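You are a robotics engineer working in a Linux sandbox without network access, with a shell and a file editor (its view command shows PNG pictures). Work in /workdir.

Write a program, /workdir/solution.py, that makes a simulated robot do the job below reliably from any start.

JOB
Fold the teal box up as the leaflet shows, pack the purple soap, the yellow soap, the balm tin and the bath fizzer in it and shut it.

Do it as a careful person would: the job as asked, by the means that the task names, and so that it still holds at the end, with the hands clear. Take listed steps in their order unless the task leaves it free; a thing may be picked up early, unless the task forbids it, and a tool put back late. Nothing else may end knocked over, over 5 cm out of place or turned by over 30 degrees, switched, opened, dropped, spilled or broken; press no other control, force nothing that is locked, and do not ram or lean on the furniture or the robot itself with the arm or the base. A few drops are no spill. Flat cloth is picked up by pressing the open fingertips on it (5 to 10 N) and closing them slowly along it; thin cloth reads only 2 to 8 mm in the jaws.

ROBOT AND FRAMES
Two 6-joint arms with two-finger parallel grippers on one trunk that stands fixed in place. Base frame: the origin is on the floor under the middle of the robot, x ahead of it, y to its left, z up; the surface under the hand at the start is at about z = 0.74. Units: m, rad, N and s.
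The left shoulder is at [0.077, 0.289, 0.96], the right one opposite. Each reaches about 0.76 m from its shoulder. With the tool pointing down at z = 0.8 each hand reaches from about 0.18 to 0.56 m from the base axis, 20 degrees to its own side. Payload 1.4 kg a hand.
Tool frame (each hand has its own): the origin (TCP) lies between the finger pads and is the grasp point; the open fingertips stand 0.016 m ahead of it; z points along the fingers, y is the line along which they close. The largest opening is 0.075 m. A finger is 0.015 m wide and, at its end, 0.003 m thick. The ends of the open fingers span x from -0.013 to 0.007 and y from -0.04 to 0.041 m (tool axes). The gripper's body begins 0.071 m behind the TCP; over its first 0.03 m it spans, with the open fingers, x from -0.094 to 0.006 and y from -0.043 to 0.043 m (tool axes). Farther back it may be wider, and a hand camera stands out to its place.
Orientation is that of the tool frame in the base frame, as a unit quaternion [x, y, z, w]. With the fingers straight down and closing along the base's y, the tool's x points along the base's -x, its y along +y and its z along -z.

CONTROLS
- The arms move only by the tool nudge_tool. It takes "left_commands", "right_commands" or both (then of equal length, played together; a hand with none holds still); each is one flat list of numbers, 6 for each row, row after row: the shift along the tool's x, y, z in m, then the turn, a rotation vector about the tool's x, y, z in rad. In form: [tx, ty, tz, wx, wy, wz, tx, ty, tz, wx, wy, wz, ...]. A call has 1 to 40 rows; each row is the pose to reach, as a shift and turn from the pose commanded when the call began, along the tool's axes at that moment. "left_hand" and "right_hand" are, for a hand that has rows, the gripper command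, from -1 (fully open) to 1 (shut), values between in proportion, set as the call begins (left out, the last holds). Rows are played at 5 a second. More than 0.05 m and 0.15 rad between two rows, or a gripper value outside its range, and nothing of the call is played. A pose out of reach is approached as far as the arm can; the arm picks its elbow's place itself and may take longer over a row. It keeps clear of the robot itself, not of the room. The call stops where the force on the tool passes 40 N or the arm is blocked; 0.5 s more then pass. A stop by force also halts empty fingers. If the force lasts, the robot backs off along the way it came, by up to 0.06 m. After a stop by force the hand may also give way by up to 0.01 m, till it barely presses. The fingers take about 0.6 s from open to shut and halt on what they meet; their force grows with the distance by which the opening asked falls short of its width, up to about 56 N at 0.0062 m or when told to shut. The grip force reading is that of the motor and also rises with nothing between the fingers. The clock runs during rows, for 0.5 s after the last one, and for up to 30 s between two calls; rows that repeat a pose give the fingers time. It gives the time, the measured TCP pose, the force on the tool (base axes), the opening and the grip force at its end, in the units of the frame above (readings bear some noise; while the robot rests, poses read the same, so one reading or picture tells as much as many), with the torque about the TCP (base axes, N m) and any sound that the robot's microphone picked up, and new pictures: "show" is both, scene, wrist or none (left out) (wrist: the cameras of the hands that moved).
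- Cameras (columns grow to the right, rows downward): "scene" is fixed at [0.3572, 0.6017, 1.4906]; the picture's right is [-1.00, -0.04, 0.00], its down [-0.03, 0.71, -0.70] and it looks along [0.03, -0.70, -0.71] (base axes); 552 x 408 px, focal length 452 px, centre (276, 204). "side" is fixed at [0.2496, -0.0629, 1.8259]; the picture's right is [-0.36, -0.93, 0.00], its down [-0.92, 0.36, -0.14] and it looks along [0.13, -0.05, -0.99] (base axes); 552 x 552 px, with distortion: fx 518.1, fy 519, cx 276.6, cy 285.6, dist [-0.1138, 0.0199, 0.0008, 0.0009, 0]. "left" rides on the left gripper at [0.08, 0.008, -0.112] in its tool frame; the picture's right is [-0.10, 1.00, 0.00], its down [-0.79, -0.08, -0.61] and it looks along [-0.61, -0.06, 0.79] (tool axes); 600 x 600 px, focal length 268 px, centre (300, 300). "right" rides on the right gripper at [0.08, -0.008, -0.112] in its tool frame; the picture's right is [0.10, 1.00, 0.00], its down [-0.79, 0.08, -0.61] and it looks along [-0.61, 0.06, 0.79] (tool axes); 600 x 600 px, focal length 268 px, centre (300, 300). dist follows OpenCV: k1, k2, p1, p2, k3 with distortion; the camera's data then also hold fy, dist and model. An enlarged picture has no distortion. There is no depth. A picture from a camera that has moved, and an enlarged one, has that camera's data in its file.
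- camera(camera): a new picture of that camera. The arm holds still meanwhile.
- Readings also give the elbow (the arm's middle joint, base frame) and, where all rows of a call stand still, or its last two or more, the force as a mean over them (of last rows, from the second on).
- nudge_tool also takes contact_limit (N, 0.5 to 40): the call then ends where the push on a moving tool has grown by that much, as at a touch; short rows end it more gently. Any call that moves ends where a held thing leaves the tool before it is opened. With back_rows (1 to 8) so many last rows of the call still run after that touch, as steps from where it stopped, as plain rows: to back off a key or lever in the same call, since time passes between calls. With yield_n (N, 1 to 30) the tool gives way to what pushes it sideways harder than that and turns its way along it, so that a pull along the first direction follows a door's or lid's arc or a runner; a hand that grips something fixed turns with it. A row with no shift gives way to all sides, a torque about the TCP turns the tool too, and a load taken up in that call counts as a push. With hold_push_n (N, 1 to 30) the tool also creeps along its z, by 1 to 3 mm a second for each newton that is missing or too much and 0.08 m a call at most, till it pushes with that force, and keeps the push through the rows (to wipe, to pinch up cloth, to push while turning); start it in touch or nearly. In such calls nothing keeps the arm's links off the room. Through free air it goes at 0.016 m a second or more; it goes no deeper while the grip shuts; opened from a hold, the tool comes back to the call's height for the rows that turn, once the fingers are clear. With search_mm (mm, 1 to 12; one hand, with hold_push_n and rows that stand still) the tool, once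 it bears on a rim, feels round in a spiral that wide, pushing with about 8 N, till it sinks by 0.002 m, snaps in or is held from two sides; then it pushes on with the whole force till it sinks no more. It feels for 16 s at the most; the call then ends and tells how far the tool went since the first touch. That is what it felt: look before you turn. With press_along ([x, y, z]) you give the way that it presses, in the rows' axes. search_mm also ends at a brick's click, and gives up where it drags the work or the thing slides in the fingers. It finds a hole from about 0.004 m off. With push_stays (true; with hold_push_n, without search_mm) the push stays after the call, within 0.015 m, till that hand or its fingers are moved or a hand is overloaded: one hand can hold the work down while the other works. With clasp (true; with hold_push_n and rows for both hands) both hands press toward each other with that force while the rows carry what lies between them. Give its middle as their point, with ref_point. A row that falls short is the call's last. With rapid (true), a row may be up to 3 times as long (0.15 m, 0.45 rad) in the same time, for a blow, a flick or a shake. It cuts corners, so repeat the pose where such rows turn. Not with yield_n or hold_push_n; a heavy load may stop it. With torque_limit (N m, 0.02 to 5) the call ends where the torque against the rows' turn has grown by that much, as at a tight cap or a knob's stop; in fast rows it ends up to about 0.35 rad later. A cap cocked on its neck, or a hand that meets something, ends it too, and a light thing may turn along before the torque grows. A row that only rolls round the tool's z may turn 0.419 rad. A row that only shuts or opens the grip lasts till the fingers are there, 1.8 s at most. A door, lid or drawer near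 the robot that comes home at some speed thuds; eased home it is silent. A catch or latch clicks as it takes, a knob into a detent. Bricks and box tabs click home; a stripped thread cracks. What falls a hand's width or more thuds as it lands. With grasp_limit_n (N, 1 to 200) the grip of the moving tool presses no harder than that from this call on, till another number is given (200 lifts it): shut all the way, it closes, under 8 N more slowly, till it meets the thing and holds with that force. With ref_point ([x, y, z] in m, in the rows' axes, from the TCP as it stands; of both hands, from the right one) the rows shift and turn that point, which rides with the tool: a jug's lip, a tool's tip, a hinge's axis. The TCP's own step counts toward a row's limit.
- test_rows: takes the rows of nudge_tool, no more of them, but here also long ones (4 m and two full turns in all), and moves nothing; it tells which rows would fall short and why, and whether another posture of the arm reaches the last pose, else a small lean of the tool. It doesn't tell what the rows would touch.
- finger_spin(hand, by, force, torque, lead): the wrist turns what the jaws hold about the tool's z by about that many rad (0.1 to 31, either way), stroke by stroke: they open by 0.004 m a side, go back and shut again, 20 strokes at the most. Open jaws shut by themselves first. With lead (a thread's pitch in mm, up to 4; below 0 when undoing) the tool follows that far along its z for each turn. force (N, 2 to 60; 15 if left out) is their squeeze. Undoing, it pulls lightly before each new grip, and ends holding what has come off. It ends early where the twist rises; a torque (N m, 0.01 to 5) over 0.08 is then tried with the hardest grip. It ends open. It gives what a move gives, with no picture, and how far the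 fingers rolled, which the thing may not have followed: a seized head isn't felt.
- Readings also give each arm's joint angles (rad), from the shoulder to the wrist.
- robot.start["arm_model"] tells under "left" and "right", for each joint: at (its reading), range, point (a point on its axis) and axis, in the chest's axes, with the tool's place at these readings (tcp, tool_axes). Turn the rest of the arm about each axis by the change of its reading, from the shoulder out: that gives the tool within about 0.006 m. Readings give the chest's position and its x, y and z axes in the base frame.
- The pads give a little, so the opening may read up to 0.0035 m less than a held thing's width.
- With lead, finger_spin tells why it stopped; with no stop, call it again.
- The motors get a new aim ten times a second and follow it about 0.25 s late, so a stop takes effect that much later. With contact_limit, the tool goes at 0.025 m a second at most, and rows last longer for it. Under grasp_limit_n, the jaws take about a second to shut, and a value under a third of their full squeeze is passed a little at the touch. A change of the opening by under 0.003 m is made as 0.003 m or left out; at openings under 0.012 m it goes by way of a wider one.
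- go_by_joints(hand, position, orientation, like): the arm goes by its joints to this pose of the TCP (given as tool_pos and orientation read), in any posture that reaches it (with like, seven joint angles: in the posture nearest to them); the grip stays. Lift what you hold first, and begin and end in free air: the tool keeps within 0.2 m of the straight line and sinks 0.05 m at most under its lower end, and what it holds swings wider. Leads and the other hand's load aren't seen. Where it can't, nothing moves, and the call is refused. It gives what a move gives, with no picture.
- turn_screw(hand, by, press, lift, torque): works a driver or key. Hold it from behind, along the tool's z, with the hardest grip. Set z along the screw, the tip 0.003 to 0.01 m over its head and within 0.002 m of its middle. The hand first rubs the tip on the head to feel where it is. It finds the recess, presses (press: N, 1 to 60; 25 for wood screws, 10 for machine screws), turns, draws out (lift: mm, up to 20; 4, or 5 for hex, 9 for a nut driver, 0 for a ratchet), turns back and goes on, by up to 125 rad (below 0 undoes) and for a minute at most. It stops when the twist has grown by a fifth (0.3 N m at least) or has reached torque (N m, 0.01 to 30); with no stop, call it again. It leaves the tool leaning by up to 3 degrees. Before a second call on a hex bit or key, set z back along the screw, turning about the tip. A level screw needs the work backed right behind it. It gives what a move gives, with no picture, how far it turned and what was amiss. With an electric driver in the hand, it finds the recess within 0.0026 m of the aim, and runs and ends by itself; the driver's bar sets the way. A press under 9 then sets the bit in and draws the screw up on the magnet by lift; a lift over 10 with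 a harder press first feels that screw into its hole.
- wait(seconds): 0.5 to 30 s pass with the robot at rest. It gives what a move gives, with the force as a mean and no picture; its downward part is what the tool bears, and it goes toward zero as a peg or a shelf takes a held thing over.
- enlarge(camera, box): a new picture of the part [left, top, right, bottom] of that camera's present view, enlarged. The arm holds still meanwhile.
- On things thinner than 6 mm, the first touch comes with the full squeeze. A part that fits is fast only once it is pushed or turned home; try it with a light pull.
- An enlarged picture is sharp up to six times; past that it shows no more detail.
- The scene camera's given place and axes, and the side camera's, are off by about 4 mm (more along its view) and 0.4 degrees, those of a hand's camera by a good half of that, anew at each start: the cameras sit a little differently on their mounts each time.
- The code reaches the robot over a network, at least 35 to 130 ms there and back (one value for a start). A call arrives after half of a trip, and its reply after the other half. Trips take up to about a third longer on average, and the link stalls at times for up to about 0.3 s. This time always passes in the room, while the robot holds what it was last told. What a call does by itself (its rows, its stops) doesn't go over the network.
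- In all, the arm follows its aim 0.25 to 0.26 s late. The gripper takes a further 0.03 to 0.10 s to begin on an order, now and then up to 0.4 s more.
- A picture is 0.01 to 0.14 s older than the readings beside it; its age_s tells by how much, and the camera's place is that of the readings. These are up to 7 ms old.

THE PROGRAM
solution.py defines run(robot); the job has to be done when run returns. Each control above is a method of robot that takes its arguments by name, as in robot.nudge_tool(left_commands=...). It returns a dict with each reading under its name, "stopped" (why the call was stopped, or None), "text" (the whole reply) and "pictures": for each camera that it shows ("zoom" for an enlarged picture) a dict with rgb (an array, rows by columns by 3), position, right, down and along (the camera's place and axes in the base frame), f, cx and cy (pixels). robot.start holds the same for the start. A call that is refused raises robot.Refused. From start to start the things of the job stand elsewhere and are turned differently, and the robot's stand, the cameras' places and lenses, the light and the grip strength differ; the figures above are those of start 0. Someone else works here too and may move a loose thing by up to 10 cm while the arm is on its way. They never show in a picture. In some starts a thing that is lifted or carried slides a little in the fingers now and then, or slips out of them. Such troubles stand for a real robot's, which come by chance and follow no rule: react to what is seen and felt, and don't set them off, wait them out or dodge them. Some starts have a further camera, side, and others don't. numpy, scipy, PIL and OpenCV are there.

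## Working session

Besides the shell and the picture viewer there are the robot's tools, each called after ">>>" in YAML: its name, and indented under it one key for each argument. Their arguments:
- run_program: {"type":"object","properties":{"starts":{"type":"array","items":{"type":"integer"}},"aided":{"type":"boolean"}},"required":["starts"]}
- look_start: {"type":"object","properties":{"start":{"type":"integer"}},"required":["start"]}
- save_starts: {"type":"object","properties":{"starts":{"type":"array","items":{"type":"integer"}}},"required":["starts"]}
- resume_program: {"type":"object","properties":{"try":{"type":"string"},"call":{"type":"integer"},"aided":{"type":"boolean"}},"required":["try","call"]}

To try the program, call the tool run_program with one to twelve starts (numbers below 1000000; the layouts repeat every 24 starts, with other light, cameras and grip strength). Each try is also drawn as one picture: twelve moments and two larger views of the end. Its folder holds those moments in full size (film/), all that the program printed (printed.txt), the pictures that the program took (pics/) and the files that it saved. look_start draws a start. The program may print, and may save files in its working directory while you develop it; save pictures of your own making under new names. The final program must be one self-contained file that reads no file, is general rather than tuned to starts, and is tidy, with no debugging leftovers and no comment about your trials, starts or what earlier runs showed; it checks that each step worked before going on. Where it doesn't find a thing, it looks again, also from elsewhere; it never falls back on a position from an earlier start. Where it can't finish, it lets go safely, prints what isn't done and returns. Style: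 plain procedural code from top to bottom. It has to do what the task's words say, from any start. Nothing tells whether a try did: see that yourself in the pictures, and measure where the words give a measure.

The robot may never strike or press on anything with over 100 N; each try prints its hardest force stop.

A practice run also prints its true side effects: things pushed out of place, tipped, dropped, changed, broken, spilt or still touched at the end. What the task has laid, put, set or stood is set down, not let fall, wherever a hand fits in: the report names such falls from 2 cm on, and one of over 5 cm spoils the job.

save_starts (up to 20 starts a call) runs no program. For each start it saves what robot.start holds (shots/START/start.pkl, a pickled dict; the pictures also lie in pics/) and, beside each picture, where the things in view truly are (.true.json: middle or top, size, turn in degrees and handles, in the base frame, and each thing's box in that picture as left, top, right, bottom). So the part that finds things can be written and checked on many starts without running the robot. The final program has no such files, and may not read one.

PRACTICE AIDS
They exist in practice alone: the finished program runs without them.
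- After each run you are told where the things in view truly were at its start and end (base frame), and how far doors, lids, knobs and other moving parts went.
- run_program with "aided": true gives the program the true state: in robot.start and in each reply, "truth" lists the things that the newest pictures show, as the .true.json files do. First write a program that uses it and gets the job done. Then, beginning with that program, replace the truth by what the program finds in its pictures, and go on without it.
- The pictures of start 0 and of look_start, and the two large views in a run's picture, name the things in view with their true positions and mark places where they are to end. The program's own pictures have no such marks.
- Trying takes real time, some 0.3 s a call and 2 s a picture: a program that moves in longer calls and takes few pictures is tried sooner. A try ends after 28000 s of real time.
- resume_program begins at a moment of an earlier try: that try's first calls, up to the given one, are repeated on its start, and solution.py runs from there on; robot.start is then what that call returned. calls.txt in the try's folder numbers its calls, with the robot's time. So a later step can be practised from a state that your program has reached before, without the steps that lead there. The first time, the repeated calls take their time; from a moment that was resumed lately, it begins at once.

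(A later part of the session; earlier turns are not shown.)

>>> run_program:
  starts: [131,132,133,134,135,136,137,138,139,140,141,142]

```text
start 131: the program ran to its end; ended at 958 s after 586 calls; force stops 0; side effects: none; picture: runs/158_start131/film.png
truly, at the start (base frame, m): teal box middle [0.41, 0.029, 0.741], turned -126.0 degrees; purple soap middle [0.366, 0.385, 0.751], turned -16.0 degrees; teal box inside top [0.411, 0.028, 0.743], turned -126.0 degrees; yellow soap middle [0.262, -0.207, 0.751], turned 79.0 degrees; balm tin middle [0.326, 0.269, 0.75], turned -158.0 degrees; bath fizzer middle [0.43, -0.182, 0.752], turned -51.0 degrees; teal box right side middle [0.343, -0.062, 0.741], turned to 0.0 degrees (shut 90.0, open 0.0); teal box right back ear middle [0.422, -0.12, 0.741], turned to 0.0 degrees (shut 90.0, open 0.0); teal box right front ear middle [0.262, -0.003, 0.741], turned to -0.0 degrees (shut 90.0, open 0.0); teal box inner wall middle [0.291, 0.116, 0.741], turned to 0.0 degrees (shut 90.0, open 0.0); teal box wall top middle [0.31, 0.102, 0.741], turned to -0.0 degrees (shut 90.0, open 0.0); teal box front wall middle [0.331, 0.087, 0.741], turned to -0.0 degrees (shut 90.0, open 0.0); teal box left front ear middle [0.396, 0.179, 0.741], turned to -0.0 degrees (shut 90.0, open 0.0); teal box back wall middle [0.489, -0.029, 0.741], turned to -0.0 degrees (shut 90.0, open 0.0); teal box right lid wing middle [0.506, -0.169, 0.741], turned to 0.0 degrees (shut 90.0, open 0.0); teal box left side middle [0.477, 0.12, 0.741], turned to 0.0 degrees (shut 90.0, open 0.0)
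truly, at the end (base frame, m): teal box middle [0.37, -0.082, 0.741], turned 0.0 degrees; purple soap middle [0.332, -0.045, 0.754], turned 0.0 degrees; teal box inside top [0.37, -0.08, 0.743], turned 0.0 degrees; yellow soap middle [0.331, -0.101, 0.754], turned -1.0 degrees; balm tin middle [0.406, -0.045, 0.753], turned -138.0 degrees; bath fizzer middle [0.407, -0.102, 0.755], turned -106.0 degrees; teal box wall top middle [0.369, -0.155, 0.784], turned to 91.0 degrees (shut 90.0, open 0.0); teal box left front ear middle [0.305, -0.155, 0.763], turned to 89.5 degrees (shut 90.0, open 0.0); teal box lid middle [0.37, -0.074, 0.784], turned to 93.5 degrees (shut 90.0, open 0.0); teal box left lid wing middle [0.285, -0.077, 0.768], turned to 97.7 degrees (shut 90.0, open 0.0); teal box left side middle [0.278, -0.081, 0.763], turned to 89.2 degrees (shut 90.0, open 0.0); teal box lid flap middle [0.37, -0.147, 0.766], turned to 86.0 degrees (shut 90.0, open 0.0); teal box inner wall middle [0.369, -0.151, 0.763], turned to 88.1 degrees (shut 90.0, open 0.0); teal box front wall middle [0.369, -0.158, 0.763], turned to 89.3 degrees (shut 90.0, open 0.0); teal box left back ear middle [0.302, -0.008, 0.763], turned to 89.3 degrees (shut 90.0, open 0.0); teal box back wall middle [0.37, -0.004, 0.763], turned to 87.1 degrees (shut 90.0, open 0.0)
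truly, parts that move: teal box right side turns from 90 (shut) to 0 (open) degrees: 0 at the start, 0 to 135.7 on the way, 89.2 at the end; teal box right back ear turns from 90 (shut) to 0 (open) degrees: 0 at the start, -2.8 to 148.3 on the way, 89.3 at the end; teal box right front ear turns from 90 (shut) to 0 (open) degrees: -0 at the start, -2.8 to 148.6 on the way, 89.5 at the end; teal box inner wall turns from 90 (shut) to 0 (open) degrees: 0 at the start, 0 to 109 on the way, 88.1 at the end; teal box wall top turns from 90 (shut) to 0 (open) degrees: -0 at the start, -0 to 97.6 on the way, 91 at the end; teal box front wall turns from 90 (shut) to 0 (open) degrees: -0 at the start, -0 to 89.9 on the way, 89.3 at the end; teal box left front ear turns from 90 (shut) to 0 (open) degrees: -0 at the start, -4.1 to 144.7 on the way, 89.5 at the end; teal box back wall turns from 90 (shut) to 0 (open) degrees: -0 at the start, -1.2 to 90.6 on the way, 87.1 at the end
The box is folded, packed and shut.

start 132: the program ran to its end; ended at 957 s after 613 calls; force stops 0; side effects: none; picture: runs/158_start132/film.png
truly, at the start (base frame, m): teal box middle [0.4, -0.106, 0.741], turned -92.0 degrees; purple soap middle [0.371, 0.138, 0.751], turned -145.0 degrees; teal box inside top [0.401, -0.106, 0.743], turned -92.0 degrees; yellow soap middle [0.506, -0.304, 0.751], turned 7.0 degrees; balm tin middle [0.455, 0.1, 0.75], turned 163.0 degrees; bath fizzer middle [0.246, -0.308, 0.752], turned 136.0 degrees; teal box left front ear middle [0.303, 0.011, 0.741], turned to -0.0 degrees (shut 90.0, open 0.0); teal box right front ear middle [0.296, -0.215, 0.741], turned to -0.0 degrees (shut 90.0, open 0.0); teal box right side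 middle [0.396, -0.219, 0.741], turned to 0.0 degrees (shut 90.0, open 0.0); teal box wall top middle [0.277, -0.102, 0.741], turned to -0.0 degrees (shut 90.0, open 0.0); teal box inner wall middle [0.252, -0.101, 0.741], turned to 0.0 degrees (shut 90.0, open 0.0); teal box front wall middle [0.301, -0.102, 0.741], turned to -0.0 degrees (shut 90.0, open 0.0); teal box left side middle [0.403, 0.008, 0.741], turned to 0.0 degrees (shut 90.0, open 0.0); teal box right back ear middle [0.494, -0.221, 0.741], turned to 0.0 degrees (shut 90.0, open 0.0); teal box left back ear middle [0.501, 0.004, 0.741], turned to 0.0 degrees (shut 90.0, open 0.0); teal box back wall middle [0.498, -0.109, 0.741], turned to -0.0 degrees (shut 90.0, open 0.0)
truly, at the end (base frame, m): teal box middle [0.375, -0.077, 0.741], turned -1.0 degrees; purple soap middle [0.413, -0.039, 0.754], turned 179.0 degrees; teal box inside top [0.375, -0.076, 0.743], turned -1.0 degrees; yellow soap middle [0.411, -0.097, 0.754], turned 0.0 degrees; balm tin middle [0.335, -0.04, 0.753], turned -162.0 degrees; bath fizzer middle [0.337, -0.096, 0.755], turned -149.0 degrees; teal box wall top middle [0.374, -0.151, 0.784], turned to 90.7 degrees (shut 90.0, open 0.0); teal box left front ear middle [0.31, -0.15, 0.763], turned to 89.5 degrees (shut 90.0, open 0.0); teal box left lid wing middle [0.29, -0.072, 0.767], turned to 95.2 degrees (shut 90.0, open 0.0); teal box lid middle [0.375, -0.07, 0.784], turned to 93.5 degrees (shut 90.0, open 0.0); teal box left side middle [0.283, -0.076, 0.763], turned to 89.5 degrees (shut 90.0, open 0.0); teal box lid flap middle [0.375, -0.143, 0.766], turned to 86.0 degrees (shut 90.0, open 0.0); teal box inner wall middle [0.375, -0.147, 0.763], turned to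 88.3 degrees (shut 90.0, open 0.0); teal box front wall middle [0.374, -0.154, 0.763], turned to 89.3 degrees (shut 90.0, open 0.0); teal box left back ear middle [0.308, -0.003, 0.763], turned to 89.3 degrees (shut 90.0, open 0.0); teal box back wall middle [0.376, 0.0, 0.763], turned to 87.2 degrees (shut 90.0, open 0.0)
truly, parts that move: teal box left front ear turns from 90 (shut) to 0 (open) degrees: -0 at the start, -4.2 to 146.3 on the way, 89.5 at the end; teal box right front ear turns from 90 (shut) to 0 (open) degrees: -0 at the start, -2.4 to 148.5 on the way, 89.5 at the end; teal box right side turns from 90 (shut) to 0 (open) degrees: 0 at the start, 0 to 135.5 on the way, 89.5 at the end; teal box wall top turns from 90 (shut) to 0 (open) degrees: -0 at the start, -0 to 98.2 on the way, 90.7 at the end; teal box inner wall turns from 90 (shut) to 0 (open) degrees: 0 at the start, 0 to 109.3 on the way, 88.3 at the end; teal box front wall turns from 90 (shut) to 0 (open) degrees: -0 at the start, -0 to 90 on the way, 89.3 at the end; teal box left side turns from 90 (shut) to 0 (open) degrees: 0 at the start, 0 to 136.4 on the way, 89.5 at the end; teal box right back ear turns from 90 (shut) to 0 (open) degrees: 0 at the start, -2.3 to 147.2 on the way, 89.3 at the end
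The box is folded, packed and shut.

start 133: the program ran to its end; ended at 1002 s after 621 calls; force stops 0; side effects: none; picture: runs/158_start133/film.png
truly, at the start (base frame, m): teal box middle [0.436, -0.09, 0.741], turned -87.0 degrees; purple soap middle [0.436, 0.165, 0.751], turned -26.0 degrees; teal box inside top [0.438, -0.09, 0.743], turned -87.0 degrees; yellow soap middle [0.437, -0.319, 0.751], turned 88.0 degrees; balm tin middle [0.674, 0.156, 0.75], turned 65.0 degrees; bath fizzer middle [0.377, -0.403, 0.752], turned -91.0 degrees; teal box right front ear middle [0.341, -0.208, 0.741], turned to -0.0 degrees (shut 90.0, open 0.0); teal box left front ear middle [0.33, 0.018, 0.741], turned to -0.0 degrees (shut 90.0, open 0.0); teal box right side middle [0.441, -0.204, 0.741], turned to 0.0 degrees (shut 90.0, open 0.0); teal box front wall middle [0.338, -0.095, 0.741], turned to -0.0 degrees (shut 90.0, open 0.0); teal box wall top middle [0.313, -0.096, 0.741], turned to -0.0 degrees (shut 90.0, open 0.0); teal box inner wall middle [0.288, -0.097, 0.741], turned to 0.0 degrees (shut 90.0, open 0.0); teal box left side middle [0.431, 0.023, 0.741], turned to 0.0 degrees (shut 90.0, open 0.0); teal box right back ear middle [0.539, -0.199, 0.741], turned to 0.0 degrees (shut 90.0, open 0.0); teal box back wall middle [0.534, -0.086, 0.741], turned to -0.0 degrees (shut 90.0, open 0.0); teal box left back ear middle [0.528, 0.027, 0.741], turned to 0.0 degrees (shut 90.0, open 0.0)
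truly, at the end (base frame, m): teal box middle [0.375, -0.076, 0.741], turned 0.0 degrees; purple soap middle [0.41, -0.039, 0.754], turned 0.0 degrees; teal box inside top [0.375, -0.074, 0.743], turned 0.0 degrees; yellow soap middle [0.41, -0.094, 0.754], turned 179.0 degrees; balm tin middle [0.332, -0.038, 0.753], turned 67.0 degrees; bath fizzer middle [0.334, -0.092, 0.755], turned -79.0 degrees; teal box wall top middle [0.374, -0.149, 0.785], turned to 89.6 degrees (shut 90.0, open 0.0); teal box left front ear middle [0.309, -0.148, 0.763], turned to 89.5 degrees (shut 90.0, open 0.0); teal box left lid wing middle [0.291, -0.072, 0.767], turned to 101.1 degrees (shut 90.0, open 0.0); teal box lid middle [0.375, -0.07, 0.783], turned to 92.1 degrees (shut 90.0, open 0.0); teal box left side middle [0.283, -0.075, 0.763], turned to 89.1 degrees (shut 90.0, open 0.0); teal box lid flap middle [0.374, -0.141, 0.765], turned to 87.8 degrees (shut 90.0, open 0.0); teal box inner wall middle [0.374, -0.145, 0.763], turned to 89.5 degrees (shut 90.0, open 0.0); teal box front wall middle [0.374, -0.152, 0.763], turned to 89.3 degrees (shut 90.0, open 0.0); teal box left back ear middle [0.308, -0.002, 0.763], turned to 89.4 degrees (shut 90.0, open 0.0); teal box right front ear middle [0.439, -0.149, 0.763], turned to 89.5 degrees (shut 90.0, open 0.0)
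truly, parts that move: teal box right front ear turns from 90 (shut) to 0 (open) degrees: -0 at the start, -3.3 to 153.9 on the way, 89.5 at the end; teal box left front ear turns from 90 (shut) to 0 (open) degrees: -0 at the start, -4.3 to 146.4 on the way, 89.5 at the end; teal box right side turns from 90 (shut) to 0 (open) degrees: 0 at the start, 0 to 135.9 on the way, 89.1 at the end; teal box front wall turns from 90 (shut) to 0 (open) degrees: -0 at the start, -0 to 89.9 on the way, 89.3 at the end; teal box wall top turns from 90 (shut) to 0 (open) degrees: -0 at the start, -0 to 99.6 on the way, 89.6 at the end; teal box inner wall turns from 90 (shut) to 0 (open) degrees: 0 at the start, 0 to 108.8 on the way, 89.5 at the end; teal box left side turns from 90 (shut) to 0 (open) degrees: 0 at the start, -0.1 to 136.5 on the way, 89.1 at the end; teal box right back ear turns from 90 (shut) to 0 (open) degrees: 0 at the start, -3.2 to 147 on the way, 89.4 at the end
The box is folded, packed and shut.

start 134: the program ran to its end; ended at 1094 s after 677 calls; force stops 0; side effects: none; picture: runs/158_start134/film.png
truly, at the start (base frame, m): teal box middle [0.529, 0.013, 0.741], turned 72.0 degrees; purple soap middle [0.451, 0.296, 0.751], turned -144.0 degrees; teal box inside top [0.527, 0.014, 0.743], turned 72.0 degrees; yellow soap middle [0.291, -0.194, 0.751], turned 176.0 degrees; balm tin middle [0.581, 0.203, 0.75], turned -158.0 degrees; bath fizzer middle [0.497, -0.196, 0.752], turned 80.0 degrees; teal box right lid wing middle [0.377, 0.173, 0.741], turned to 0.0 degrees (shut 90.0, open 0.0); teal box lid middle [0.348, 0.074, 0.741], turned to 0.0 degrees (shut 90.0, open 0.0); teal box left back ear middle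 [0.401, -0.063, 0.741], turned to 0.0 degrees (shut 90.0, open 0.0); teal box lid flap middle [0.263, 0.101, 0.741], turned to 0.0 degrees (shut 90.0, open 0.0); teal box right back ear middle [0.472, 0.151, 0.741], turned to 0.0 degrees (shut 90.0, open 0.0); teal box left lid wing middle [0.312, -0.024, 0.741], turned to 0.0 degrees (shut 90.0, open 0.0); teal box left side middle [0.493, -0.094, 0.741], turned to 0.0 degrees (shut 90.0, open 0.0); teal box back wall middle [0.436, 0.044, 0.741], turned to -0.0 degrees (shut 90.0, open 0.0); teal box right side middle [0.565, 0.121, 0.741], turned to 0.0 degrees (shut 90.0, open 0.0); teal box left front ear middle [0.589, -0.126, 0.741], turned to -0.0 degrees (shut 90.0, open 0.0)
truly, at the end (base frame, m): teal box middle [0.375, -0.077, 0.741], turned -1.0 degrees; purple soap middle [0.338, -0.038, 0.754], turned 179.0 degrees; teal box inside top [0.375, -0.075, 0.743], turned -1.0 degrees; yellow soap middle [0.41, -0.092, 0.754], turned 180.0 degrees; balm tin middle [0.413, -0.038, 0.753], turned -140.0 degrees; teal box wall top middle [0.374, -0.151, 0.785], turned to 86.1 degrees (shut 90.0, open 0.0); teal box left front ear middle [0.309, -0.15, 0.763], turned to 89.5 degrees (shut 90.0, open 0.0); teal box left lid wing middle [0.291, -0.073, 0.767], turned to 100.8 degrees (shut 90.0, open 0.0); teal box lid middle [0.375, -0.071, 0.783], turned to 91.9 degrees (shut 90.0, open 0.0); teal box left side middle [0.283, -0.076, 0.763], turned to 89.2 degrees (shut 90.0, open 0.0); teal box lid flap middle [0.374, -0.143, 0.765], turned to 88.1 degrees (shut 90.0, open 0.0); teal box inner wall middle [0.374, -0.147, 0.764], turned to 92.9 degrees (shut 90.0, open 0.0); teal box front wall middle [0.374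, -0.154, 0.763], turned to 89.3 degrees (shut 90.0, open 0.0); teal box left back ear middle [0.308, -0.003, 0.763], turned to 89.5 degrees (shut 90.0, open 0.0); teal box right front ear middle [0.439, -0.151, 0.763], turned to 89.5 degrees (shut 90.0, open 0.0); teal box back wall middle [0.376, 0.0, 0.763], turned to 89.1 degrees (shut 90.0, open 0.0)
truly, parts that move: teal box right lid wing turns from 90 (shut) to 0 (open) degrees: 0 at the start, 0 to 171.8 on the way, 101 at the end; teal box lid turns from 90 (shut) to 0 (open) degrees: 0 at the start, -0.5 to 91.9 on the way, 91.9 at the end; teal box left back ear turns from 90 (shut) to 0 (open) degrees: 0 at the start, -3.4 to 146 on the way, 89.5 at the end; teal box lid flap turns from 90 (shut) to 0 (open) degrees: 0 at the start, 0 to 122.4 on the way, 88.1 at the end; teal box right back ear turns from 90 (shut) to 0 (open) degrees: 0 at the start, -2.8 to 148.2 on the way, 89.5 at the end; teal box left lid wing turns from 90 (shut) to 0 (open) degrees: 0 at the start, 0 to 171.7 on the way, 100.8 at the end; teal box left side turns from 90 (shut) to 0 (open) degrees: 0 at the start, 0 to 136 on the way, 89.2 at the end; teal box back wall turns from 90 (shut) to 0 (open) degrees: -0 at the start, -1 to 90.6 on the way, 89.1 at the end
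The box is folded, packed and shut.

start 135: the program ran to its end; ended at 1036 s after 654 calls; force stops 0; side effects: none; picture: runs/158_start135/film.png
truly, at the start (base frame, m): teal box middle [0.306, -0.084, 0.741], turned -82.0 degrees; purple soap middle [0.371, 0.194, 0.751], turned -121.0 degrees; teal box inside top [0.307, -0.084, 0.743], turned -82.0 degrees; yellow soap middle [0.324, -0.295, 0.751], turned 60.0 degrees; balm tin middle [0.416, 0.28, 0.75], turned 32.0 degrees; bath fizzer middle [0.266, -0.441, 0.752], turned 140.0 degrees; teal box right side middle [0.322, -0.196, 0.741], turned to 0.0 degrees (shut 90.0, open 0.0); teal box right front ear middle [0.223, -0.211, 0.741], turned to -0.0 degrees (shut 90.0, open 0.0); teal box left side middle [0.289, 0.028, 0.741], turned to 0.0 degrees (shut 90.0, open 0.0); teal box left front ear middle [0.19, 0.013, 0.741], turned to -0.0 degrees (shut 90.0, open 0.0); teal box right back ear middle [0.419, -0.182, 0.741], turned to 0.0 degrees (shut 90.0, open 0.0); teal box left back ear middle [0.386, 0.042, 0.741], turned to 0.0 degrees (shut 90.0, open 0.0); teal box front wall middle [0.208, -0.099, 0.741], turned to -0.0 degrees (shut 90.0, open 0.0); teal box wall top middle [0.184, -0.102, 0.741], turned to -0.0 degrees (shut 90.0, open 0.0); teal box inner wall middle [0.16, -0.106, 0.741], turned to 0.0 degrees (shut 90.0, open 0.0); teal box back wall middle [0.403, -0.07, 0.741], turned to -0.0 degrees (shut 90.0, open 0.0)
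truly, at the end (base frame, m): teal box middle [0.376, -0.073, 0.741], turned -1.0 degrees; teal box inside top [0.376, -0.071, 0.743], turned -1.0 degrees; bath fizzer middle [0.414, -0.092, 0.755], turned 162.0 degrees; teal box wall top middle [0.375, -0.147, 0.785], turned to 88.3 degrees (shut 90.0, open 0.0); teal box left front ear middle [0.31, -0.146, 0.763], turned to 89.5 degrees (shut 90.0, open 0.0); teal box left lid wing middle [0.291, -0.068, 0.767], turned to 97.4 degrees (shut 90.0, open 0.0); teal box lid middle [0.376, -0.066, 0.783], turned to 93.1 degrees (shut 90.0, open 0.0); teal box left side middle [0.284, -0.072, 0.763], turned to 89.4 degrees (shut 90.0, open 0.0); teal box lid flap middle [0.375, -0.139, 0.765], turned to 86.6 degrees (shut 90.0, open 0.0); teal box inner wall middle [0.375, -0.143, 0.764], turned to 90.7 degrees (shut 90.0, open 0.0); teal box front wall middle [0.375, -0.15, 0.763], turned to 89.3 degrees (shut 90.0, open 0.0); teal box left back ear middle [0.31, 0.001, 0.763], turned to 89.4 degrees (shut 90.0, open 0.0); teal box right front ear middle [0.44, -0.147, 0.763], turned to 89.5 degrees (shut 90.0, open 0.0); teal box back wall middle [0.377, 0.004, 0.763], turned to 87.7 degrees (shut 90.0, open 0.0); teal box right lid wing middle [0.462, -0.07, 0.767], turned to 95.3 degrees (shut 90.0, open 0.0); teal box right side middle [0.468, -0.074, 0.763], turned to 89.2 degrees (shut 90.0, open 0.0)
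truly, parts that move: teal box right side turns from 90 (shut) to 0 (open) degrees: 0 at the start, 0 to 135.8 on the way, 89.2 at the end; teal box right front ear turns from 90 (shut) to 0 (open) degrees: -0 at the start, -2.9 to 153.9 on the way, 89.5 at the end; teal box left side turns from 90 (shut) to 0 (open) degrees: 0 at the start, 0 to 136.5 on the way, 89.4 at the end; teal box left front ear turns from 90 (shut) to 0 (open) degrees: -0 at the start, -4.5 to 146.7 on the way, 89.5 at the end; teal box right back ear turns from 90 (shut) to 0 (open) degrees: 0 at the start, -2.9 to 147.4 on the way, 89.4 at the end; teal box left back ear turns from 90 (shut) to 0 (open) degrees: 0 at the start, -4.5 to 147 on the way, 89.4 at the end; teal box front wall turns from 90 (shut) to 0 (open) degrees: -0 at the start, -0 to 90.4 on the way, 89.3 at the end; teal box wall top turns from 90 (shut) to 0 (open) degrees: -0 at the start, -0 to 97.8 on the way, 88.3 at the end
The box is folded, packed and shut.

start 136: the program ran to its end; ended at 948 s after 606 calls; force stops 0; side effects: none; picture: runs/158_start136/film.png
truly, at the start (base frame, m): teal box middle [0.45, -0.14, 0.741], turned -100.0 degrees; purple soap middle [0.57, 0.192, 0.751], turned 80.0 degrees; teal box inside top [0.452, -0.14, 0.743], turned -100.0 degrees; yellow soap middle [0.459, -0.355, 0.751], turned -158.0 degrees; balm tin middle [0.474, 0.092, 0.75], turned -99.0 degrees; bath fizzer middle [0.45, -0.506, 0.752], turned 76.0 degrees; teal box right front ear middle [0.331, -0.233, 0.741], turned to -0.0 degrees (shut 90.0, open 0.0); teal box right side middle [0.43, -0.251, 0.741], turned to 0.0 degrees (shut 90.0, open 0.0)
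truly, at the end (base frame, m): teal box middle [0.382, -0.08, 0.741], turned 0.0 degrees; purple soap middle [0.42, -0.045, 0.754], turned -179.0 degrees; teal box inside top [0.382, -0.079, 0.743], turned 0.0 degrees; yellow soap middle [0.416, -0.101, 0.754], turned -180.0 degrees; balm tin middle [0.341, -0.046, 0.753], turned -34.0 degrees; bath fizzer middle [0.341, -0.102, 0.755], turned 169.0 degrees; teal box wall top middle [0.382, -0.154, 0.784], turned to 92.2 degrees (shut 90.0, open 0.0); teal box left front ear middle [0.318, -0.154, 0.763], turned to 89.5 degrees (shut 90.0, open 0.0); teal box left lid wing middle [0.298, -0.076, 0.767], turned to 100.2 degrees (shut 90.0, open 0.0); teal box left side middle [0.291, -0.08, 0.763], turned to 89.5 degrees (shut 90.0, open 0.0); teal box lid middle [0.382, -0.073, 0.783], turned to 93.6 degrees (shut 90.0, open 0.0); teal box lid flap middle [0.382, -0.146, 0.765], turned to 85.9 degrees (shut 90.0, open 0.0); teal box inner wall middle [0.382, -0.15, 0.763], turned to 86.8 degrees (shut 90.0, open 0.0); teal box front wall middle [0.382, -0.157, 0.763], turned to 89.3 degrees (shut 90.0, open 0.0); teal box left back ear middle [0.315, -0.007, 0.763], turned to 89.3 degrees (shut 90.0, open 0.0); teal box right front ear middle [0.447, -0.154, 0.763], turned to 89.5 degrees (shut 90.0, open 0.0)
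truly, parts that move: teal box right front ear turns from 90 (shut) to 0 (open) degrees: -0 at the start, -4.3 to 150.5 on the way, 89.5 at the end; teal box right side turns from 90 (shut) to 0 (open) degrees: 0 at the start, 0 to 136.4 on the way, 89.6 at the end; teal box inner wall turns from 90 (shut) to 0 (open) degrees: 0 at the start, 0 to 110 on the way, 86.8 at the end; teal box wall top turns from 90 (shut) to 0 (open) degrees: -0 at the start, -0 to 99.4 on the way, 92.2 at the end; teal box front wall turns from 90 (shut) to 0 (open) degrees: -0 at the start, -0 to 90 on the way, 89.3 at the end; teal box left front ear turns from 90 (shut) to 0 (open) degrees: -0 at the start, -5 to 139.9 on the way, 89.5 at the end; teal box left side turns from 90 (shut) to 0 (open) degrees: 0 at the start, 0 to 136.8 on the way, 89.5 at the end; teal box back wall turns from 90 (shut) to 0 (open) degrees: -0 at the start, -1.2 to 90.6 on the way, 86.9 at the end
The box is folded, packed and shut.

start 137: the program ran to its end; ended at 519 s after 312 calls; force stops 0; side effects: none; picture: runs/158_start137/film.png
truly, at the start (base frame, m): teal box middle [0.331, -0.127, 0.741], turned -67.0 degrees; purple soap middle [0.245, 0.113, 0.751], turned -143.0 degrees; teal box inside top [0.333, -0.127, 0.743], turned -67.0 degrees; yellow soap middle [0.316, -0.412, 0.751], turned -83.0 degrees; balm tin middle [0.395, 0.201, 0.75], turned -34.0 degrees; bath fizzer middle [0.465, -0.37, 0.752], turned -128.0 degrees; teal box left side middle [0.287, -0.023, 0.741], turned to 0.0 degrees (shut 90.0, open 0.0); teal box left back ear middle [0.377, 0.015, 0.741], turned to 0.0 degrees (shut 90.0, open 0.0); teal box left front ear middle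 [0.195, -0.062, 0.741], turned to -0.0 degrees (shut 90.0, open 0.0); teal box right front ear middle [0.283, -0.27, 0.741], turned to -0.0 degrees (shut 90.0, open 0.0); teal box left lid wing middle [0.47, 0.043, 0.741], turned to 0.0 degrees (shut 90.0, open 0.0); teal box back wall middle [0.422, -0.089, 0.741], turned to -0.0 degrees (shut 90.0, open 0.0); teal box front wall middle [0.241, -0.166, 0.741], turned to -0.0 degrees (shut 90.0, open 0.0); teal box right side middle [0.375, -0.231, 0.741], turned to 0.0 degrees (shut 90.0, open 0.0); teal box wall top middle [0.218, -0.175, 0.741], turned to -0.0 degrees (shut 90.0, open 0.0); teal box inner wall middle [0.195, -0.185, 0.741], turned to -0.0 degrees (shut 90.0, open 0.0)
truly, at the end (base frame, m): teal box middle [0.356, -0.07, 0.742], turned 5.0 degrees; purple soap middle [0.419, 0.443, 0.751], turned 150.0 degrees; teal box inside top [0.356, -0.068, 0.743], turned 5.0 degrees; yellow soap middle [0.328, -0.375, 0.751], turned -27.0 degrees; balm tin middle [0.331, 0.438, 0.75], turned 12.0 degrees; bath fizzer middle [0.406, -0.404, 0.752], turned 87.0 degrees; teal box left front ear middle [0.279, -0.155, 0.775], turned to 80.5 degrees (shut 90.0, open 0.0); teal box left side middle [0.252, -0.079, 0.758], turned to 51.4 degrees (shut 90.0, open 0.0); teal box lid middle [0.339, 0.12, 0.742], turned to 0.0 degrees (shut 90.0, open 0.0); teal box left lid wing middle [0.236, 0.114, 0.742], turned to 1.2 degrees (shut 90.0, open 0.0); teal box front wall middle [0.365, -0.168, 0.744], turned to 5.8 degrees (shut 90.0, open 0.0); teal box lid flap middle [0.332, 0.209, 0.742], turned to -0.1 degrees (shut 90.0, open 0.0); teal box wall top middle [0.367, -0.192, 0.746], turned to 0.2 degrees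 (shut 90.0, open 0.0); teal box right front ear middle [0.431, -0.138, 0.767], turned to 87.6 degrees (shut 90.0, open 0.0); teal box inner wall middle [0.369, -0.217, 0.749], turned to -0.0 degrees (shut 90.0, open 0.0); teal box left back ear middle [0.264, -0.002, 0.773], turned to 83.5 degrees (shut 90.0, open 0.0)
truly, parts that move: teal box left side turns from 90 (shut) to 0 (open) degrees: 0 at the start, 0 to 136.5 on the way, 51.4 at the end; teal box left back ear turns from 90 (shut) to 0 (open) degrees: 0 at the start, -4.3 to 145.4 on the way, 83.5 at the end; teal box left front ear turns from 90 (shut) to 0 (open) degrees: -0 at the start, -4.4 to 140.6 on the way, 80.5 at the end; teal box right front ear turns from 90 (shut) to 0 (open) degrees: -0 at the start, -2.1 to 152.4 on the way, 87.6 at the end; teal box left lid wing turns from 90 (shut) to 0 (open) degrees: 0 at the start, 0 to 1.2 on the way, 1.2 at the end; teal box back wall turns from 90 (shut) to 0 (open) degrees: -0 at the start, -0.7 to 3.3 on the way, -0 at the end; teal box front wall turns from 90 (shut) to 0 (open) degrees: -0 at the start, -0 to 5.9 on the way, 5.8 at the end; teal box right side turns from 90 (shut) to 0 (open) degrees: 0 at the start, 0 to 135.4 on the way, 80 at the end
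Stopped because the card is not between the fingers. Not done: folding the box up, packing the things, shutting the box.

start 138: the program ran to its end; ended at 453 s after 282 calls; force stops 0; side effects: none; picture: runs/158_start138/film.png
truly, at the start (base frame, m): teal box middle [0.351, 0.087, 0.741], turned -81.0 degrees; purple soap middle [0.411, 0.443, 0.751], turned -5.0 degrees; teal box inside top [0.352, 0.087, 0.743], turned -81.0 degrees; yellow soap middle [0.31, -0.097, 0.751], turned -9.0 degrees; balm tin middle [0.385, 0.37, 0.75], turned 179.0 degrees; bath fizzer middle [0.446, -0.19, 0.752], turned 85.0 degrees; teal box right front ear middle [0.27, -0.041, 0.741], turned to -0.0 degrees (shut 90.0, open 0.0); teal box front wall middle [0.254, 0.071, 0.741], turned to -0.0 degrees (shut 90.0, open 0.0); teal box wall top middle [0.229, 0.067, 0.741], turned to -0.0 degrees (shut 90.0, open 0.0); teal box inner wall middle [0.205, 0.063, 0.741], turned to 0.0 degrees (shut 90.0, open 0.0); teal box right side middle [0.369, -0.025, 0.741], turned to 0.0 degrees (shut 90.0, open 0.0); teal box left side middle [0.332, 0.198, 0.741], turned to 0.0 degrees (shut 90.0, open 0.0); teal box left front ear middle [0.233, 0.182, 0.741], turned to -0.0 degrees (shut 90.0, open 0.0); teal box left back ear middle [0.428, 0.214, 0.741], turned to 0.0 degrees (shut 90.0, open 0.0); teal box right back ear middle [0.465, -0.008, 0.741], turned to 0.0 degrees (shut 90.0, open 0.0); teal box back wall middle [0.448, 0.103, 0.741], turned to -0.0 degrees (shut 90.0, open 0.0)
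truly, at the end (base frame, m): teal box middle [0.352, -0.11, 0.742], turned -1.0 degrees; purple soap middle [0.411, 0.443, 0.751], turned -5.0 degrees; teal box inside top [0.352, -0.108, 0.743], turned -1.0 degrees; yellow soap middle [0.333, -0.461, 0.751], turned -29.0 degrees; balm tin middle [0.513, 0.396, 0.75], turned 159.0 degrees; bath fizzer middle [0.329, -0.357, 0.752], turned 16.0 degrees; teal box left front ear middle [0.281, -0.187, 0.768], turned to 81.1 degrees (shut 90.0, open 0.0); teal box left side middle [0.255, -0.109, 0.763], turned to 76.9 degrees (shut 90.0, open 0.0); teal box left back ear middle [0.28, -0.034, 0.768], turned to 85.2 degrees (shut 90.0, open 0.0); teal box lid flap middle [0.354, 0.17, 0.741], turned to -0.0 degrees (shut 90.0, open 0.0); teal box left lid wing middle [0.25, 0.085, 0.742], turned to 0.4 degrees (shut 90.0, open 0.0); teal box lid middle [0.354, 0.081, 0.742], turned to -0.0 degrees (shut 90.0, open 0.0); teal box right front ear middle [0.419, -0.186, 0.767], turned to 85.8 degrees (shut 90.0, open 0.0); teal box front wall middle [0.351, -0.208, 0.742], turned to 0.2 degrees (shut 90.0, open 0.0); teal box wall top middle [0.35, -0.233, 0.742], turned to -0.0 degrees (shut 90.0, open 0.0); teal box right side middle [0.447, -0.111, 0.763], turned to 80.1 degrees (shut 90.0, open 0.0)
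truly, parts that move: teal box right front ear turns from 90 (shut) to 0 (open) degrees: -0 at the start, -2 to 149.5 on the way, 85.8 at the end; teal box front wall turns from 90 (shut) to 0 (open) degrees: -0 at the start, -0 to 0.3 on the way, 0.2 at the end; teal box wall top turns from 90 (shut) to 0 (open) degrees: -0 at the start, -0 to -0 on the way, -0 at the end; teal box inner wall turns from 90 (shut) to 0 (open) degrees: 0 at the start, 0 to 0 on the way, -0 at the end; teal box right side turns from 90 (shut) to 0 (open) degrees: 0 at the start, 0 to 135.3 on the way, 80.1 at the end; teal box left side turns from 90 (shut) to 0 (open) degrees: 0 at the start, 0 to 137.7 on the way, 76.9 at the end; teal box left front ear turns from 90 (shut) to 0 (open) degrees: -0 at the start, -6.9 to 141.4 on the way, 81.1 at the end; teal box left back ear turns from 90 (shut) to 0 (open) degrees: 0 at the start, -6.9 to 148 on the way, 85.2 at the end
Stopped because the card is not between the fingers. Not done: folding the box up, packing the things, shutting the box.

start 139: the program ran to its end; ended at 1032 s after 653 calls; force stops 0; side effects: none; picture: runs/158_start139/film.png
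truly, at the start (base frame, m): teal box middle [0.441, 0.034, 0.741], turned -71.0 degrees; purple soap middle [0.308, 0.28, 0.751], turned -89.0 degrees; teal box inside top [0.442, 0.035, 0.743], turned -71.0 degrees; yellow soap middle [0.349, -0.216, 0.751], turned 142.0 degrees; balm tin middle [0.487, 0.28, 0.75], turned 23.0 degrees; bath fizzer middle [0.456, -0.193, 0.752], turned 118.0 degrees; teal box left front ear middle [0.309, 0.109, 0.741], turned to -0.0 degrees (shut 90.0, open 0.0); teal box inner wall middle [0.301, -0.014, 0.741], turned to 0.0 degrees (shut 90.0, open 0.0); teal box left side middle [0.404, 0.141, 0.741], turned to 0.0 degrees (shut 90.0, open 0.0); teal box wall top middle [0.324, -0.006, 0.741], turned to -0.0 degrees (shut 90.0, open 0.0); teal box right front ear middle [0.383, -0.105, 0.741], turned to -0.0 degrees (shut 90.0, open 0.0); teal box front wall middle [0.348, 0.002, 0.741], turned to -0.0 degrees (shut 90.0, open 0.0); teal box left back ear middle [0.497, 0.173, 0.741], turned to 0.0 degrees (shut 90.0, open 0.0); teal box right side middle [0.478, -0.073, 0.741], turned to 0.0 degrees (shut 90.0, open 0.0); teal box back wall middle [0.534, 0.066, 0.741], turned to -0.0 degrees (shut 90.0, open 0.0); teal box left lid wing middle [0.591, 0.195, 0.741], turned to 0.0 degrees (shut 90.0, open 0.0)
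truly, at the end (base frame, m): teal box middle [0.376, -0.074, 0.741], turned -1.0 degrees; purple soap middle [0.414, -0.036, 0.754], turned -1.0 degrees; teal box inside top [0.376, -0.072, 0.743], turned -1.0 degrees; yellow soap middle [0.335, -0.091, 0.754], turned 178.0 degrees; balm tin middle [0.338, -0.036, 0.753], turned 11.0 degrees; bath fizzer middle [0.411, -0.094, 0.755], turned 40.0 degrees; teal box wall top middle [0.375, -0.147, 0.785], turned to 88.2 degrees (shut 90.0, open 0.0); teal box left front ear middle [0.31, -0.146, 0.763], turned to 89.5 degrees (shut 90.0, open 0.0); teal box left lid wing middle [0.292, -0.07, 0.768], turned to 101.0 degrees (shut 90.0, open 0.0); teal box lid middle [0.376, -0.068, 0.784], turned to 91.5 degrees (shut 90.0, open 0.0); teal box left side middle [0.284, -0.073, 0.763], turned to 89.1 degrees (shut 90.0, open 0.0); teal box lid flap middle [0.375, -0.14, 0.766], turned to 88.5 degrees (shut 90.0, open 0.0); teal box inner wall middle [0.375, -0.143, 0.764], turned to 90.8 degrees (shut 90.0, open 0.0); teal box front wall middle [0.375, -0.151, 0.763], turned to 89.3 degrees (shut 90.0, open 0.0); teal box left back ear middle [0.309, 0.0, 0.763], turned to 89.5 degrees (shut 90.0, open 0.0); teal box right front ear middle [0.44, -0.148, 0.763], turned to 89.5 degrees (shut 90.0, open 0.0)
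truly, parts that move: teal box left front ear turns from 90 (shut) to 0 (open) degrees: -0 at the start, -2.8 to 146.1 on the way, 89.5 at the end; teal box inner wall turns from 90 (shut) to 0 (open) degrees: 0 at the start, -3.7 to 110.3 on the way, 90.8 at the end; teal box left side turns from 90 (shut) to 0 (open) degrees: 0 at the start, 0 to 135.7 on the way, 89.1 at the end; teal box wall top turns from 90 (shut) to 0 (open) degrees: -0 at the start, -0 to 99.5 on the way, 88.2 at the end; teal box right front ear turns from 90 (shut) to 0 (open) degrees: -0 at the start, -2.4 to 151 on the way, 89.5 at the end; teal box front wall turns from 90 (shut) to 0 (open) degrees: -0 at the start, -0 to 92.3 on the way, 89.3 at the end; teal box left back ear turns from 90 (shut) to 0 (open) degrees: 0 at the start, -2.8 to 148.4 on the way, 89.5 at the end; teal box right side turns from 90 (shut) to 0 (open) degrees: 0 at the start, 0 to 135.5 on the way, 89.1 at the end
The box is folded, packed and shut.

start 140: the program ran to its end; ended at 942 s after 599 calls; force stops 0; side effects: none; picture: runs/158_start140/film.png
truly, at the start (base frame, m): teal box middle [0.357, -0.078, 0.741], turned -95.0 degrees; purple soap middle [0.263, 0.134, 0.751], turned 87.0 degrees; teal box inside top [0.359, -0.078, 0.743], turned -95.0 degrees; yellow soap middle [0.457, -0.253, 0.751], turned -81.0 degrees; balm tin middle [0.486, 0.136, 0.75], turned -172.0 degrees; bath fizzer middle [0.549, -0.286, 0.752], turned -144.0 degrees; teal box right side middle [0.347, -0.19, 0.741], turned to 0.0 degrees (shut 90.0, open 0.0); teal box right front ear middle [0.247, -0.182, 0.741], turned to -0.0 degrees (shut 90.0, open 0.0); teal box left front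 ear middle [0.266, 0.044, 0.741], turned to -0.0 degrees (shut 90.0, open 0.0); teal box right back ear middle [0.445, -0.198, 0.741], turned to 0.0 degrees (shut 90.0, open 0.0); teal box left side middle [0.366, 0.035, 0.741], turned to 0.0 degrees (shut 90.0, open 0.0); teal box front wall middle [0.259, -0.069, 0.741], turned to -0.0 degrees (shut 90.0, open 0.0); teal box wall top middle [0.234, -0.067, 0.741], turned to -0.0 degrees (shut 90.0, open 0.0); teal box inner wall middle [0.21, -0.065, 0.741], turned to 0.0 degrees (shut 90.0, open 0.0); teal box back wall middle [0.455, -0.086, 0.741], turned to -0.0 degrees (shut 90.0, open 0.0); teal box right lid wing middle [0.542, -0.197, 0.741], turned to 0.0 degrees (shut 90.0, open 0.0)
truly, at the end (base frame, m): teal box middle [0.374, -0.074, 0.741], turned 0.0 degrees; purple soap middle [0.333, -0.037, 0.754], turned 179.0 degrees; teal box inside top [0.374, -0.072, 0.743], turned 0.0 degrees; yellow soap middle [0.409, -0.091, 0.754], turned 1.0 degrees; balm tin middle [0.412, -0.033, 0.753], turned -148.0 degrees; bath fizzer middle [0.332, -0.09, 0.755], turned -48.0 degrees; teal box wall top middle [0.374, -0.148, 0.785], turned to 89.1 degrees (shut 90.0, open 0.0); teal box left front ear middle [0.31, -0.148, 0.763], turned to 89.5 degrees (shut 90.0, open 0.0); teal box left lid wing middle [0.289, -0.07, 0.767], turned to 98.5 degrees (shut 90.0, open 0.0); teal box lid middle [0.374, -0.067, 0.783], turned to 93.7 degrees (shut 90.0, open 0.0); teal box left side middle [0.282, -0.074, 0.763], turned to 89.2 degrees (shut 90.0, open 0.0); teal box lid flap middle [0.374, -0.139, 0.765], turned to 85.8 degrees (shut 90.0, open 0.0); teal box inner wall middle [0.374, -0.144, 0.763], turned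 to 90.0 degrees (shut 90.0, open 0.0); teal box front wall middle [0.374, -0.151, 0.763], turned to 89.3 degrees (shut 90.0, open 0.0); teal box left back ear middle [0.306, -0.001, 0.763], turned to 89.3 degrees (shut 90.0, open 0.0); teal box right front ear middle [0.439, -0.147, 0.763], turned to 89.5 degrees (shut 90.0, open 0.0)
truly, parts that move: teal box right side turns from 90 (shut) to 0 (open) degrees: 0 at the start, 0 to 135.4 on the way, 89.2 at the end; teal box right front ear turns from 90 (shut) to 0 (open) degrees: -0 at the start, -2.1 to 152 on the way, 89.5 at the end; teal box left front ear turns from 90 (shut) to 0 (open) degrees: -0 at the start, -3.8 to 142.3 on the way, 89.5 at the end; teal box right back ear turns from 90 (shut) to 0 (open) degrees: 0 at the start, -2.1 to 147.5 on the way, 89.3 at the end; teal box left side turns from 90 (shut) to 0 (open) degrees: 0 at the start, -0.1 to 136.2 on the way, 89.2 at the end; teal box front wall turns from 90 (shut) to 0 (open) degrees: -0 at the start, -0 to 89.9 on the way, 89.3 at the end; teal box wall top turns from 90 (shut) to 0 (open) degrees: -0 at the start, -0 to 97.8 on the way, 89.1 at the end; teal box inner wall turns from 90 (shut) to 0 (open) degrees: 0 at the start, 0 to 108.8 on the way, 90 at the end
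The box is folded, packed and shut.

start 141: the program ran to its end; ended at 989 s after 624 calls; force stops 0; side effects: none; picture: runs/158_start141/film.png
truly, at the start (base frame, m): teal box middle [0.323, 0.097, 0.741], turned -52.0 degrees; purple soap middle [0.249, 0.316, 0.751], turned 91.0 degrees; teal box inside top [0.325, 0.098, 0.743], turned -52.0 degrees; yellow soap middle [0.478, -0.157, 0.751], turned -135.0 degrees; balm tin middle [0.454, 0.442, 0.75], turned -12.0 degrees; bath fizzer middle [0.372, -0.169, 0.752], turned -153.0 degrees; teal box right front ear middle [0.314, -0.054, 0.741], turned to -0.0 degrees (shut 90.0, open 0.0); teal box left back ear middle [0.33, 0.246, 0.741], turned to 0.0 degrees (shut 90.0, open 0.0); teal box left side middle [0.253, 0.186, 0.741], turned to 0.0 degrees (shut 90.0, open 0.0); teal box right side middle [0.393, 0.008, 0.741], turned to 0.0 degrees (shut 90.0, open 0.0); teal box left lid wing middle [0.412, 0.298, 0.741], turned to 0.0 degrees (shut 90.0, open 0.0); teal box front wall middle [0.246, 0.036, 0.741], turned to -0.0 degrees (shut 90.0, open 0.0); teal box wall top middle [0.226, 0.021, 0.741], turned to -0.0 degrees (shut 90.0, open 0.0); teal box inner wall middle [0.207, 0.006, 0.741], turned to 0.0 degrees (shut 90.0, open 0.0); teal box back wall middle [0.4, 0.158, 0.741], turned to -0.0 degrees (shut 90.0, open 0.0); teal box left front ear middle [0.175, 0.124, 0.741], turned to -0.0 degrees (shut 90.0, open 0.0)
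truly, at the end (base frame, m): teal box middle [0.375, -0.075, 0.741], turned 0.0 degrees; purple soap middle [0.413, -0.033, 0.754], turned -1.0 degrees; teal box inside top [0.375, -0.073, 0.743], turned 0.0 degrees; yellow soap middle [0.413, -0.091, 0.754], turned -180.0 degrees; bath fizzer middle [0.332, -0.092, 0.755], turned -163.0 degrees; teal box wall top middle [0.375, -0.148, 0.785], turned to 87.6 degrees (shut 90.0, open 0.0); teal box left front ear middle [0.31, -0.148, 0.763], turned to 89.5 degrees (shut 90.0, open 0.0); teal box left lid wing middle [0.291, -0.071, 0.767], turned to 99.8 degrees (shut 90.0, open 0.0); teal box lid middle [0.375, -0.069, 0.783], turned to 92.2 degrees (shut 90.0, open 0.0); teal box left side middle [0.283, -0.074, 0.763], turned to 89.2 degrees (shut 90.0, open 0.0); teal box lid flap middle [0.375, -0.141, 0.765], turned to 87.7 degrees (shut 90.0, open 0.0); teal box inner wall middle [0.375, -0.144, 0.764], turned to 91.4 degrees (shut 90.0, open 0.0); teal box front wall middle [0.375, -0.152, 0.763], turned to 89.3 degrees (shut 90.0, open 0.0); teal box left back ear middle [0.308, -0.001, 0.763], turned to 89.4 degrees (shut 90.0, open 0.0); teal box right front ear middle [0.439, -0.148, 0.763], turned to 89.5 degrees (shut 90.0, open 0.0); teal box back wall middle [0.375, 0.002, 0.763], turned to 88.7 degrees (shut 90.0, open 0.0)
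truly, parts that move: teal box right front ear turns from 90 (shut) to 0 (open) degrees: -0 at the start, -2 to 150 on the way, 89.5 at the end; teal box left back ear turns from 90 (shut) to 0 (open) degrees: 0 at the start, -6.9 to 147.7 on the way, 89.4 at the end; teal box left side turns from 90 (shut) to 0 (open) degrees: 0 at the start, 0 to 137.7 on the way, 89.2 at the end; teal box right side turns from 90 (shut) to 0 (open) degrees: 0 at the start, 0 to 135.3 on the way, 89.2 at the end; teal box left lid wing turns from 90 (shut) to 0 (open) degrees: 0 at the start, 0 to 170.2 on the way, 99.8 at the end; teal box front wall turns from 90 (shut) to 0 (open) degrees: -0 at the start, -0 to 91.4 on the way, 89.3 at the end; teal box wall top turns from 90 (shut) to 0 (open) degrees: -0 at the start, -0 to 100.3 on the way, 87.6 at the end; teal box inner wall turns from 90 (shut) to 0 (open) degrees: 0 at the start, 0 to 110.7 on the way, 91.4 at the end
The box is folded, packed and shut.

start 142: the program ran to its end; ended at 1025 s after 649 calls; force stops 0; side effects: none; picture: runs/158_start142/film.png
truly, at the start (base frame, m): teal box middle [0.493, -0.039, 0.741], turned 95.0 degrees; purple soap middle [0.308, 0.168, 0.751], turned -86.0 degrees; teal box inside top [0.491, -0.04, 0.743], turned 95.0 degrees; yellow soap middle [0.3, -0.373, 0.751], turned 18.0 degrees; balm tin middle [0.232, 0.152, 0.75], turned -123.0 degrees; bath fizzer middle [0.563, -0.273, 0.752], turned 70.0 degrees; teal box right lid wing middle [0.291, 0.047, 0.741], turned to 0.0 degrees (shut 90.0, open 0.0); teal box right back ear middle [0.386, 0.065, 0.741], turned to 0.0 degrees (shut 90.0, open 0.0); teal box lid middle [0.303, -0.056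, 0.741], turned to 0.0 degrees (shut 90.0, open 0.0); teal box lid flap middle [0.214, -0.064, 0.741], turned to 0.0 degrees (shut 90.0, open 0.0); teal box back wall middle [0.395, -0.048, 0.741], turned to -0.0 degrees (shut 90.0, open 0.0); teal box left lid wing middle [0.309, -0.159, 0.741], turned to 0.0 degrees (shut 90.0, open 0.0); teal box right side middle [0.483, 0.073, 0.741], turned to 0.0 degrees (shut 90.0, open 0.0); teal box left back ear middle [0.406, -0.16, 0.741], turned to 0.0 degrees (shut 90.0, open 0.0); teal box left side middle [0.503, -0.152, 0.741], turned to 0.0 degrees (shut 90.0, open 0.0); teal box right front ear middle [0.583, 0.082, 0.741], turned to -0.0 degrees (shut 90.0, open 0.0)
truly, at the end (base frame, m): teal box middle [0.375, -0.076, 0.741], turned -1.0 degrees; purple soap middle [0.336, -0.039, 0.754], turned -2.0 degrees; teal box inside top [0.375, -0.075, 0.743], turned -1.0 degrees; yellow soap middle [0.337, -0.092, 0.754], turned -2.0 degrees; balm tin middle [0.415, -0.036, 0.753], turned -138.0 degrees; bath fizzer middle [0.41, -0.094, 0.755], turned 173.0 degrees; teal box wall top middle [0.374, -0.15, 0.785], turned to 87.7 degrees (shut 90.0, open 0.0); teal box left front ear middle [0.31, -0.149, 0.763], turned to 89.5 degrees (shut 90.0, open 0.0); teal box left lid wing middle [0.291, -0.071, 0.768], turned to 99.8 degrees (shut 90.0, open 0.0); teal box lid middle [0.376, -0.07, 0.784], turned to 92.9 degrees (shut 90.0, open 0.0); teal box left side middle [0.284, -0.075, 0.763], turned to 89.1 degrees (shut 90.0, open 0.0); teal box lid flap middle [0.375, -0.142, 0.766], turned to 86.7 degrees (shut 90.0, open 0.0); teal box inner wall middle [0.374, -0.146, 0.764], turned to 91.4 degrees (shut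 90.0, open 0.0); teal box front wall middle [0.374, -0.153, 0.763], turned to 89.3 degrees (shut 90.0, open 0.0); teal box left back ear middle [0.309, -0.002, 0.763], turned to 89.3 degrees (shut 90.0, open 0.0); teal box right front ear middle [0.439, -0.151, 0.763], turned to 89.5 degrees (shut 90.0, open 0.0)
truly, parts that move: teal box right lid wing turns from 90 (shut) to 0 (open) degrees: 0 at the start, 0 to 172 on the way, 101.2 at the end; teal box right back ear turns from 90 (shut) to 0 (open) degrees: 0 at the start, -3.2 to 148 on the way, 89.3 at the end; teal box lid turns from 90 (shut) to 0 (open) degrees: 0 at the start, -0.5 to 92.9 on the way, 92.9 at the end; teal box lid flap turns from 90 (shut) to 0 (open) degrees: 0 at the start, 0 to 121.1 on the way, 86.7 at the end; teal box back wall turns from 90 (shut) to 0 (open) degrees: -0 at the start, -1 to 90.7 on the way, 87.6 at the end; teal box left lid wing turns from 90 (shut) to 0 (open) degrees: 0 at the start, 0 to 170.1 on the way, 99.8 at the end; teal box right side turns from 90 (shut) to 0 (open) degrees: 0 at the start, 0 to 135.9 on the way, 89.1 at the end; teal box left back ear turns from 90 (shut) to 0 (open) degrees: 0 at the start, -3.8 to 146.6 on the way, 89.3 at the end
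The box is folded, packed and shut.
```

```bash
cd /workdir; sed -n '225,285p' runs/158_start138/calls.txt | cut -c1-230; ls runs/158_start138/pics | tail -30 | tr '\n' ' '
```

```text
225 354.8 s nudge_tool
226 358.0 s nudge_tool
227 360.2 s nudge_tool
228 361.6 s nudge_tool
229 362.7 s nudge_tool
230 366.8 s nudge_tool
231 367.6 s go_by_joints
232 368.4 s go_by_joints
233 369.3 s nudge_tool
234 369.4 s camera
235 369.4 s camera
236 371.2 s nudge_tool
237 375.0 s nudge_tool
238 376.3 s nudge_tool
239 379.7 s nudge_tool
240 380.5 s nudge_tool
241 381.8 s nudge_tool
242 383.0 s nudge_tool
243 386.8 s nudge_tool
244 387.6 s go_by_joints
245 388.3 s go_by_joints
246 389.3 s nudge_tool
247 389.4 s camera
248 389.4 s camera
249 391.1 s nudge_tool
250 395.0 s nudge_tool
251 396.4 s nudge_tool
252 399.8 s nudge_tool
253 401.9 s nudge_tool
254 402.7 s nudge_tool
255 403.9 s nudge_tool
256 405.0 s nudge_tool
257 409.0 s nudge_tool
258 409.1 s camera
259 409.1 s camera
260 411.2 s nudge_tool
261 415.4 s nudge_tool
262 416.7 s nudge_tool
263 419.7 s nudge_tool
264 423.2 s nudge_tool
265 425.4 s nudge_tool
266 426.8 s nudge_tool
267 430.9 s nudge_tool
268 431.7 s go_by_joints
269 432.5 s go_by_joints
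270 433.5 s nudge_tool
271 433.5 s camera
272 433.6 s camera
273 435.3 s nudge_tool
274 439.1 s nudge_tool
275 440.5 s nudge_tool
276 443.9 s nudge_tool
277 444.6 s nudge_tool
278 446.0 s nudge_tool
279 447.2 s nudge_tool
280 450.9 s nudge_tool
281 451.7 s go_by_joints
282 452.5 s go_by_joints
224_right.json 224_right.png 241_left.json 241_left.png 242_right.json 242_right.png 245_left.json 245_left.png 246_right.json 246_right.png 257_left.json 257_left.png 258_right.json 258_right.png 271_left.json 271_left.png 272_right.json 272_right.png 285_left.json 285_left.png 286_right.json 286_right.png 297_left.json 297_left.png 298_right.json 298_right.png 311_left.json 311_left.png 312_right.json 312_right.png 
```

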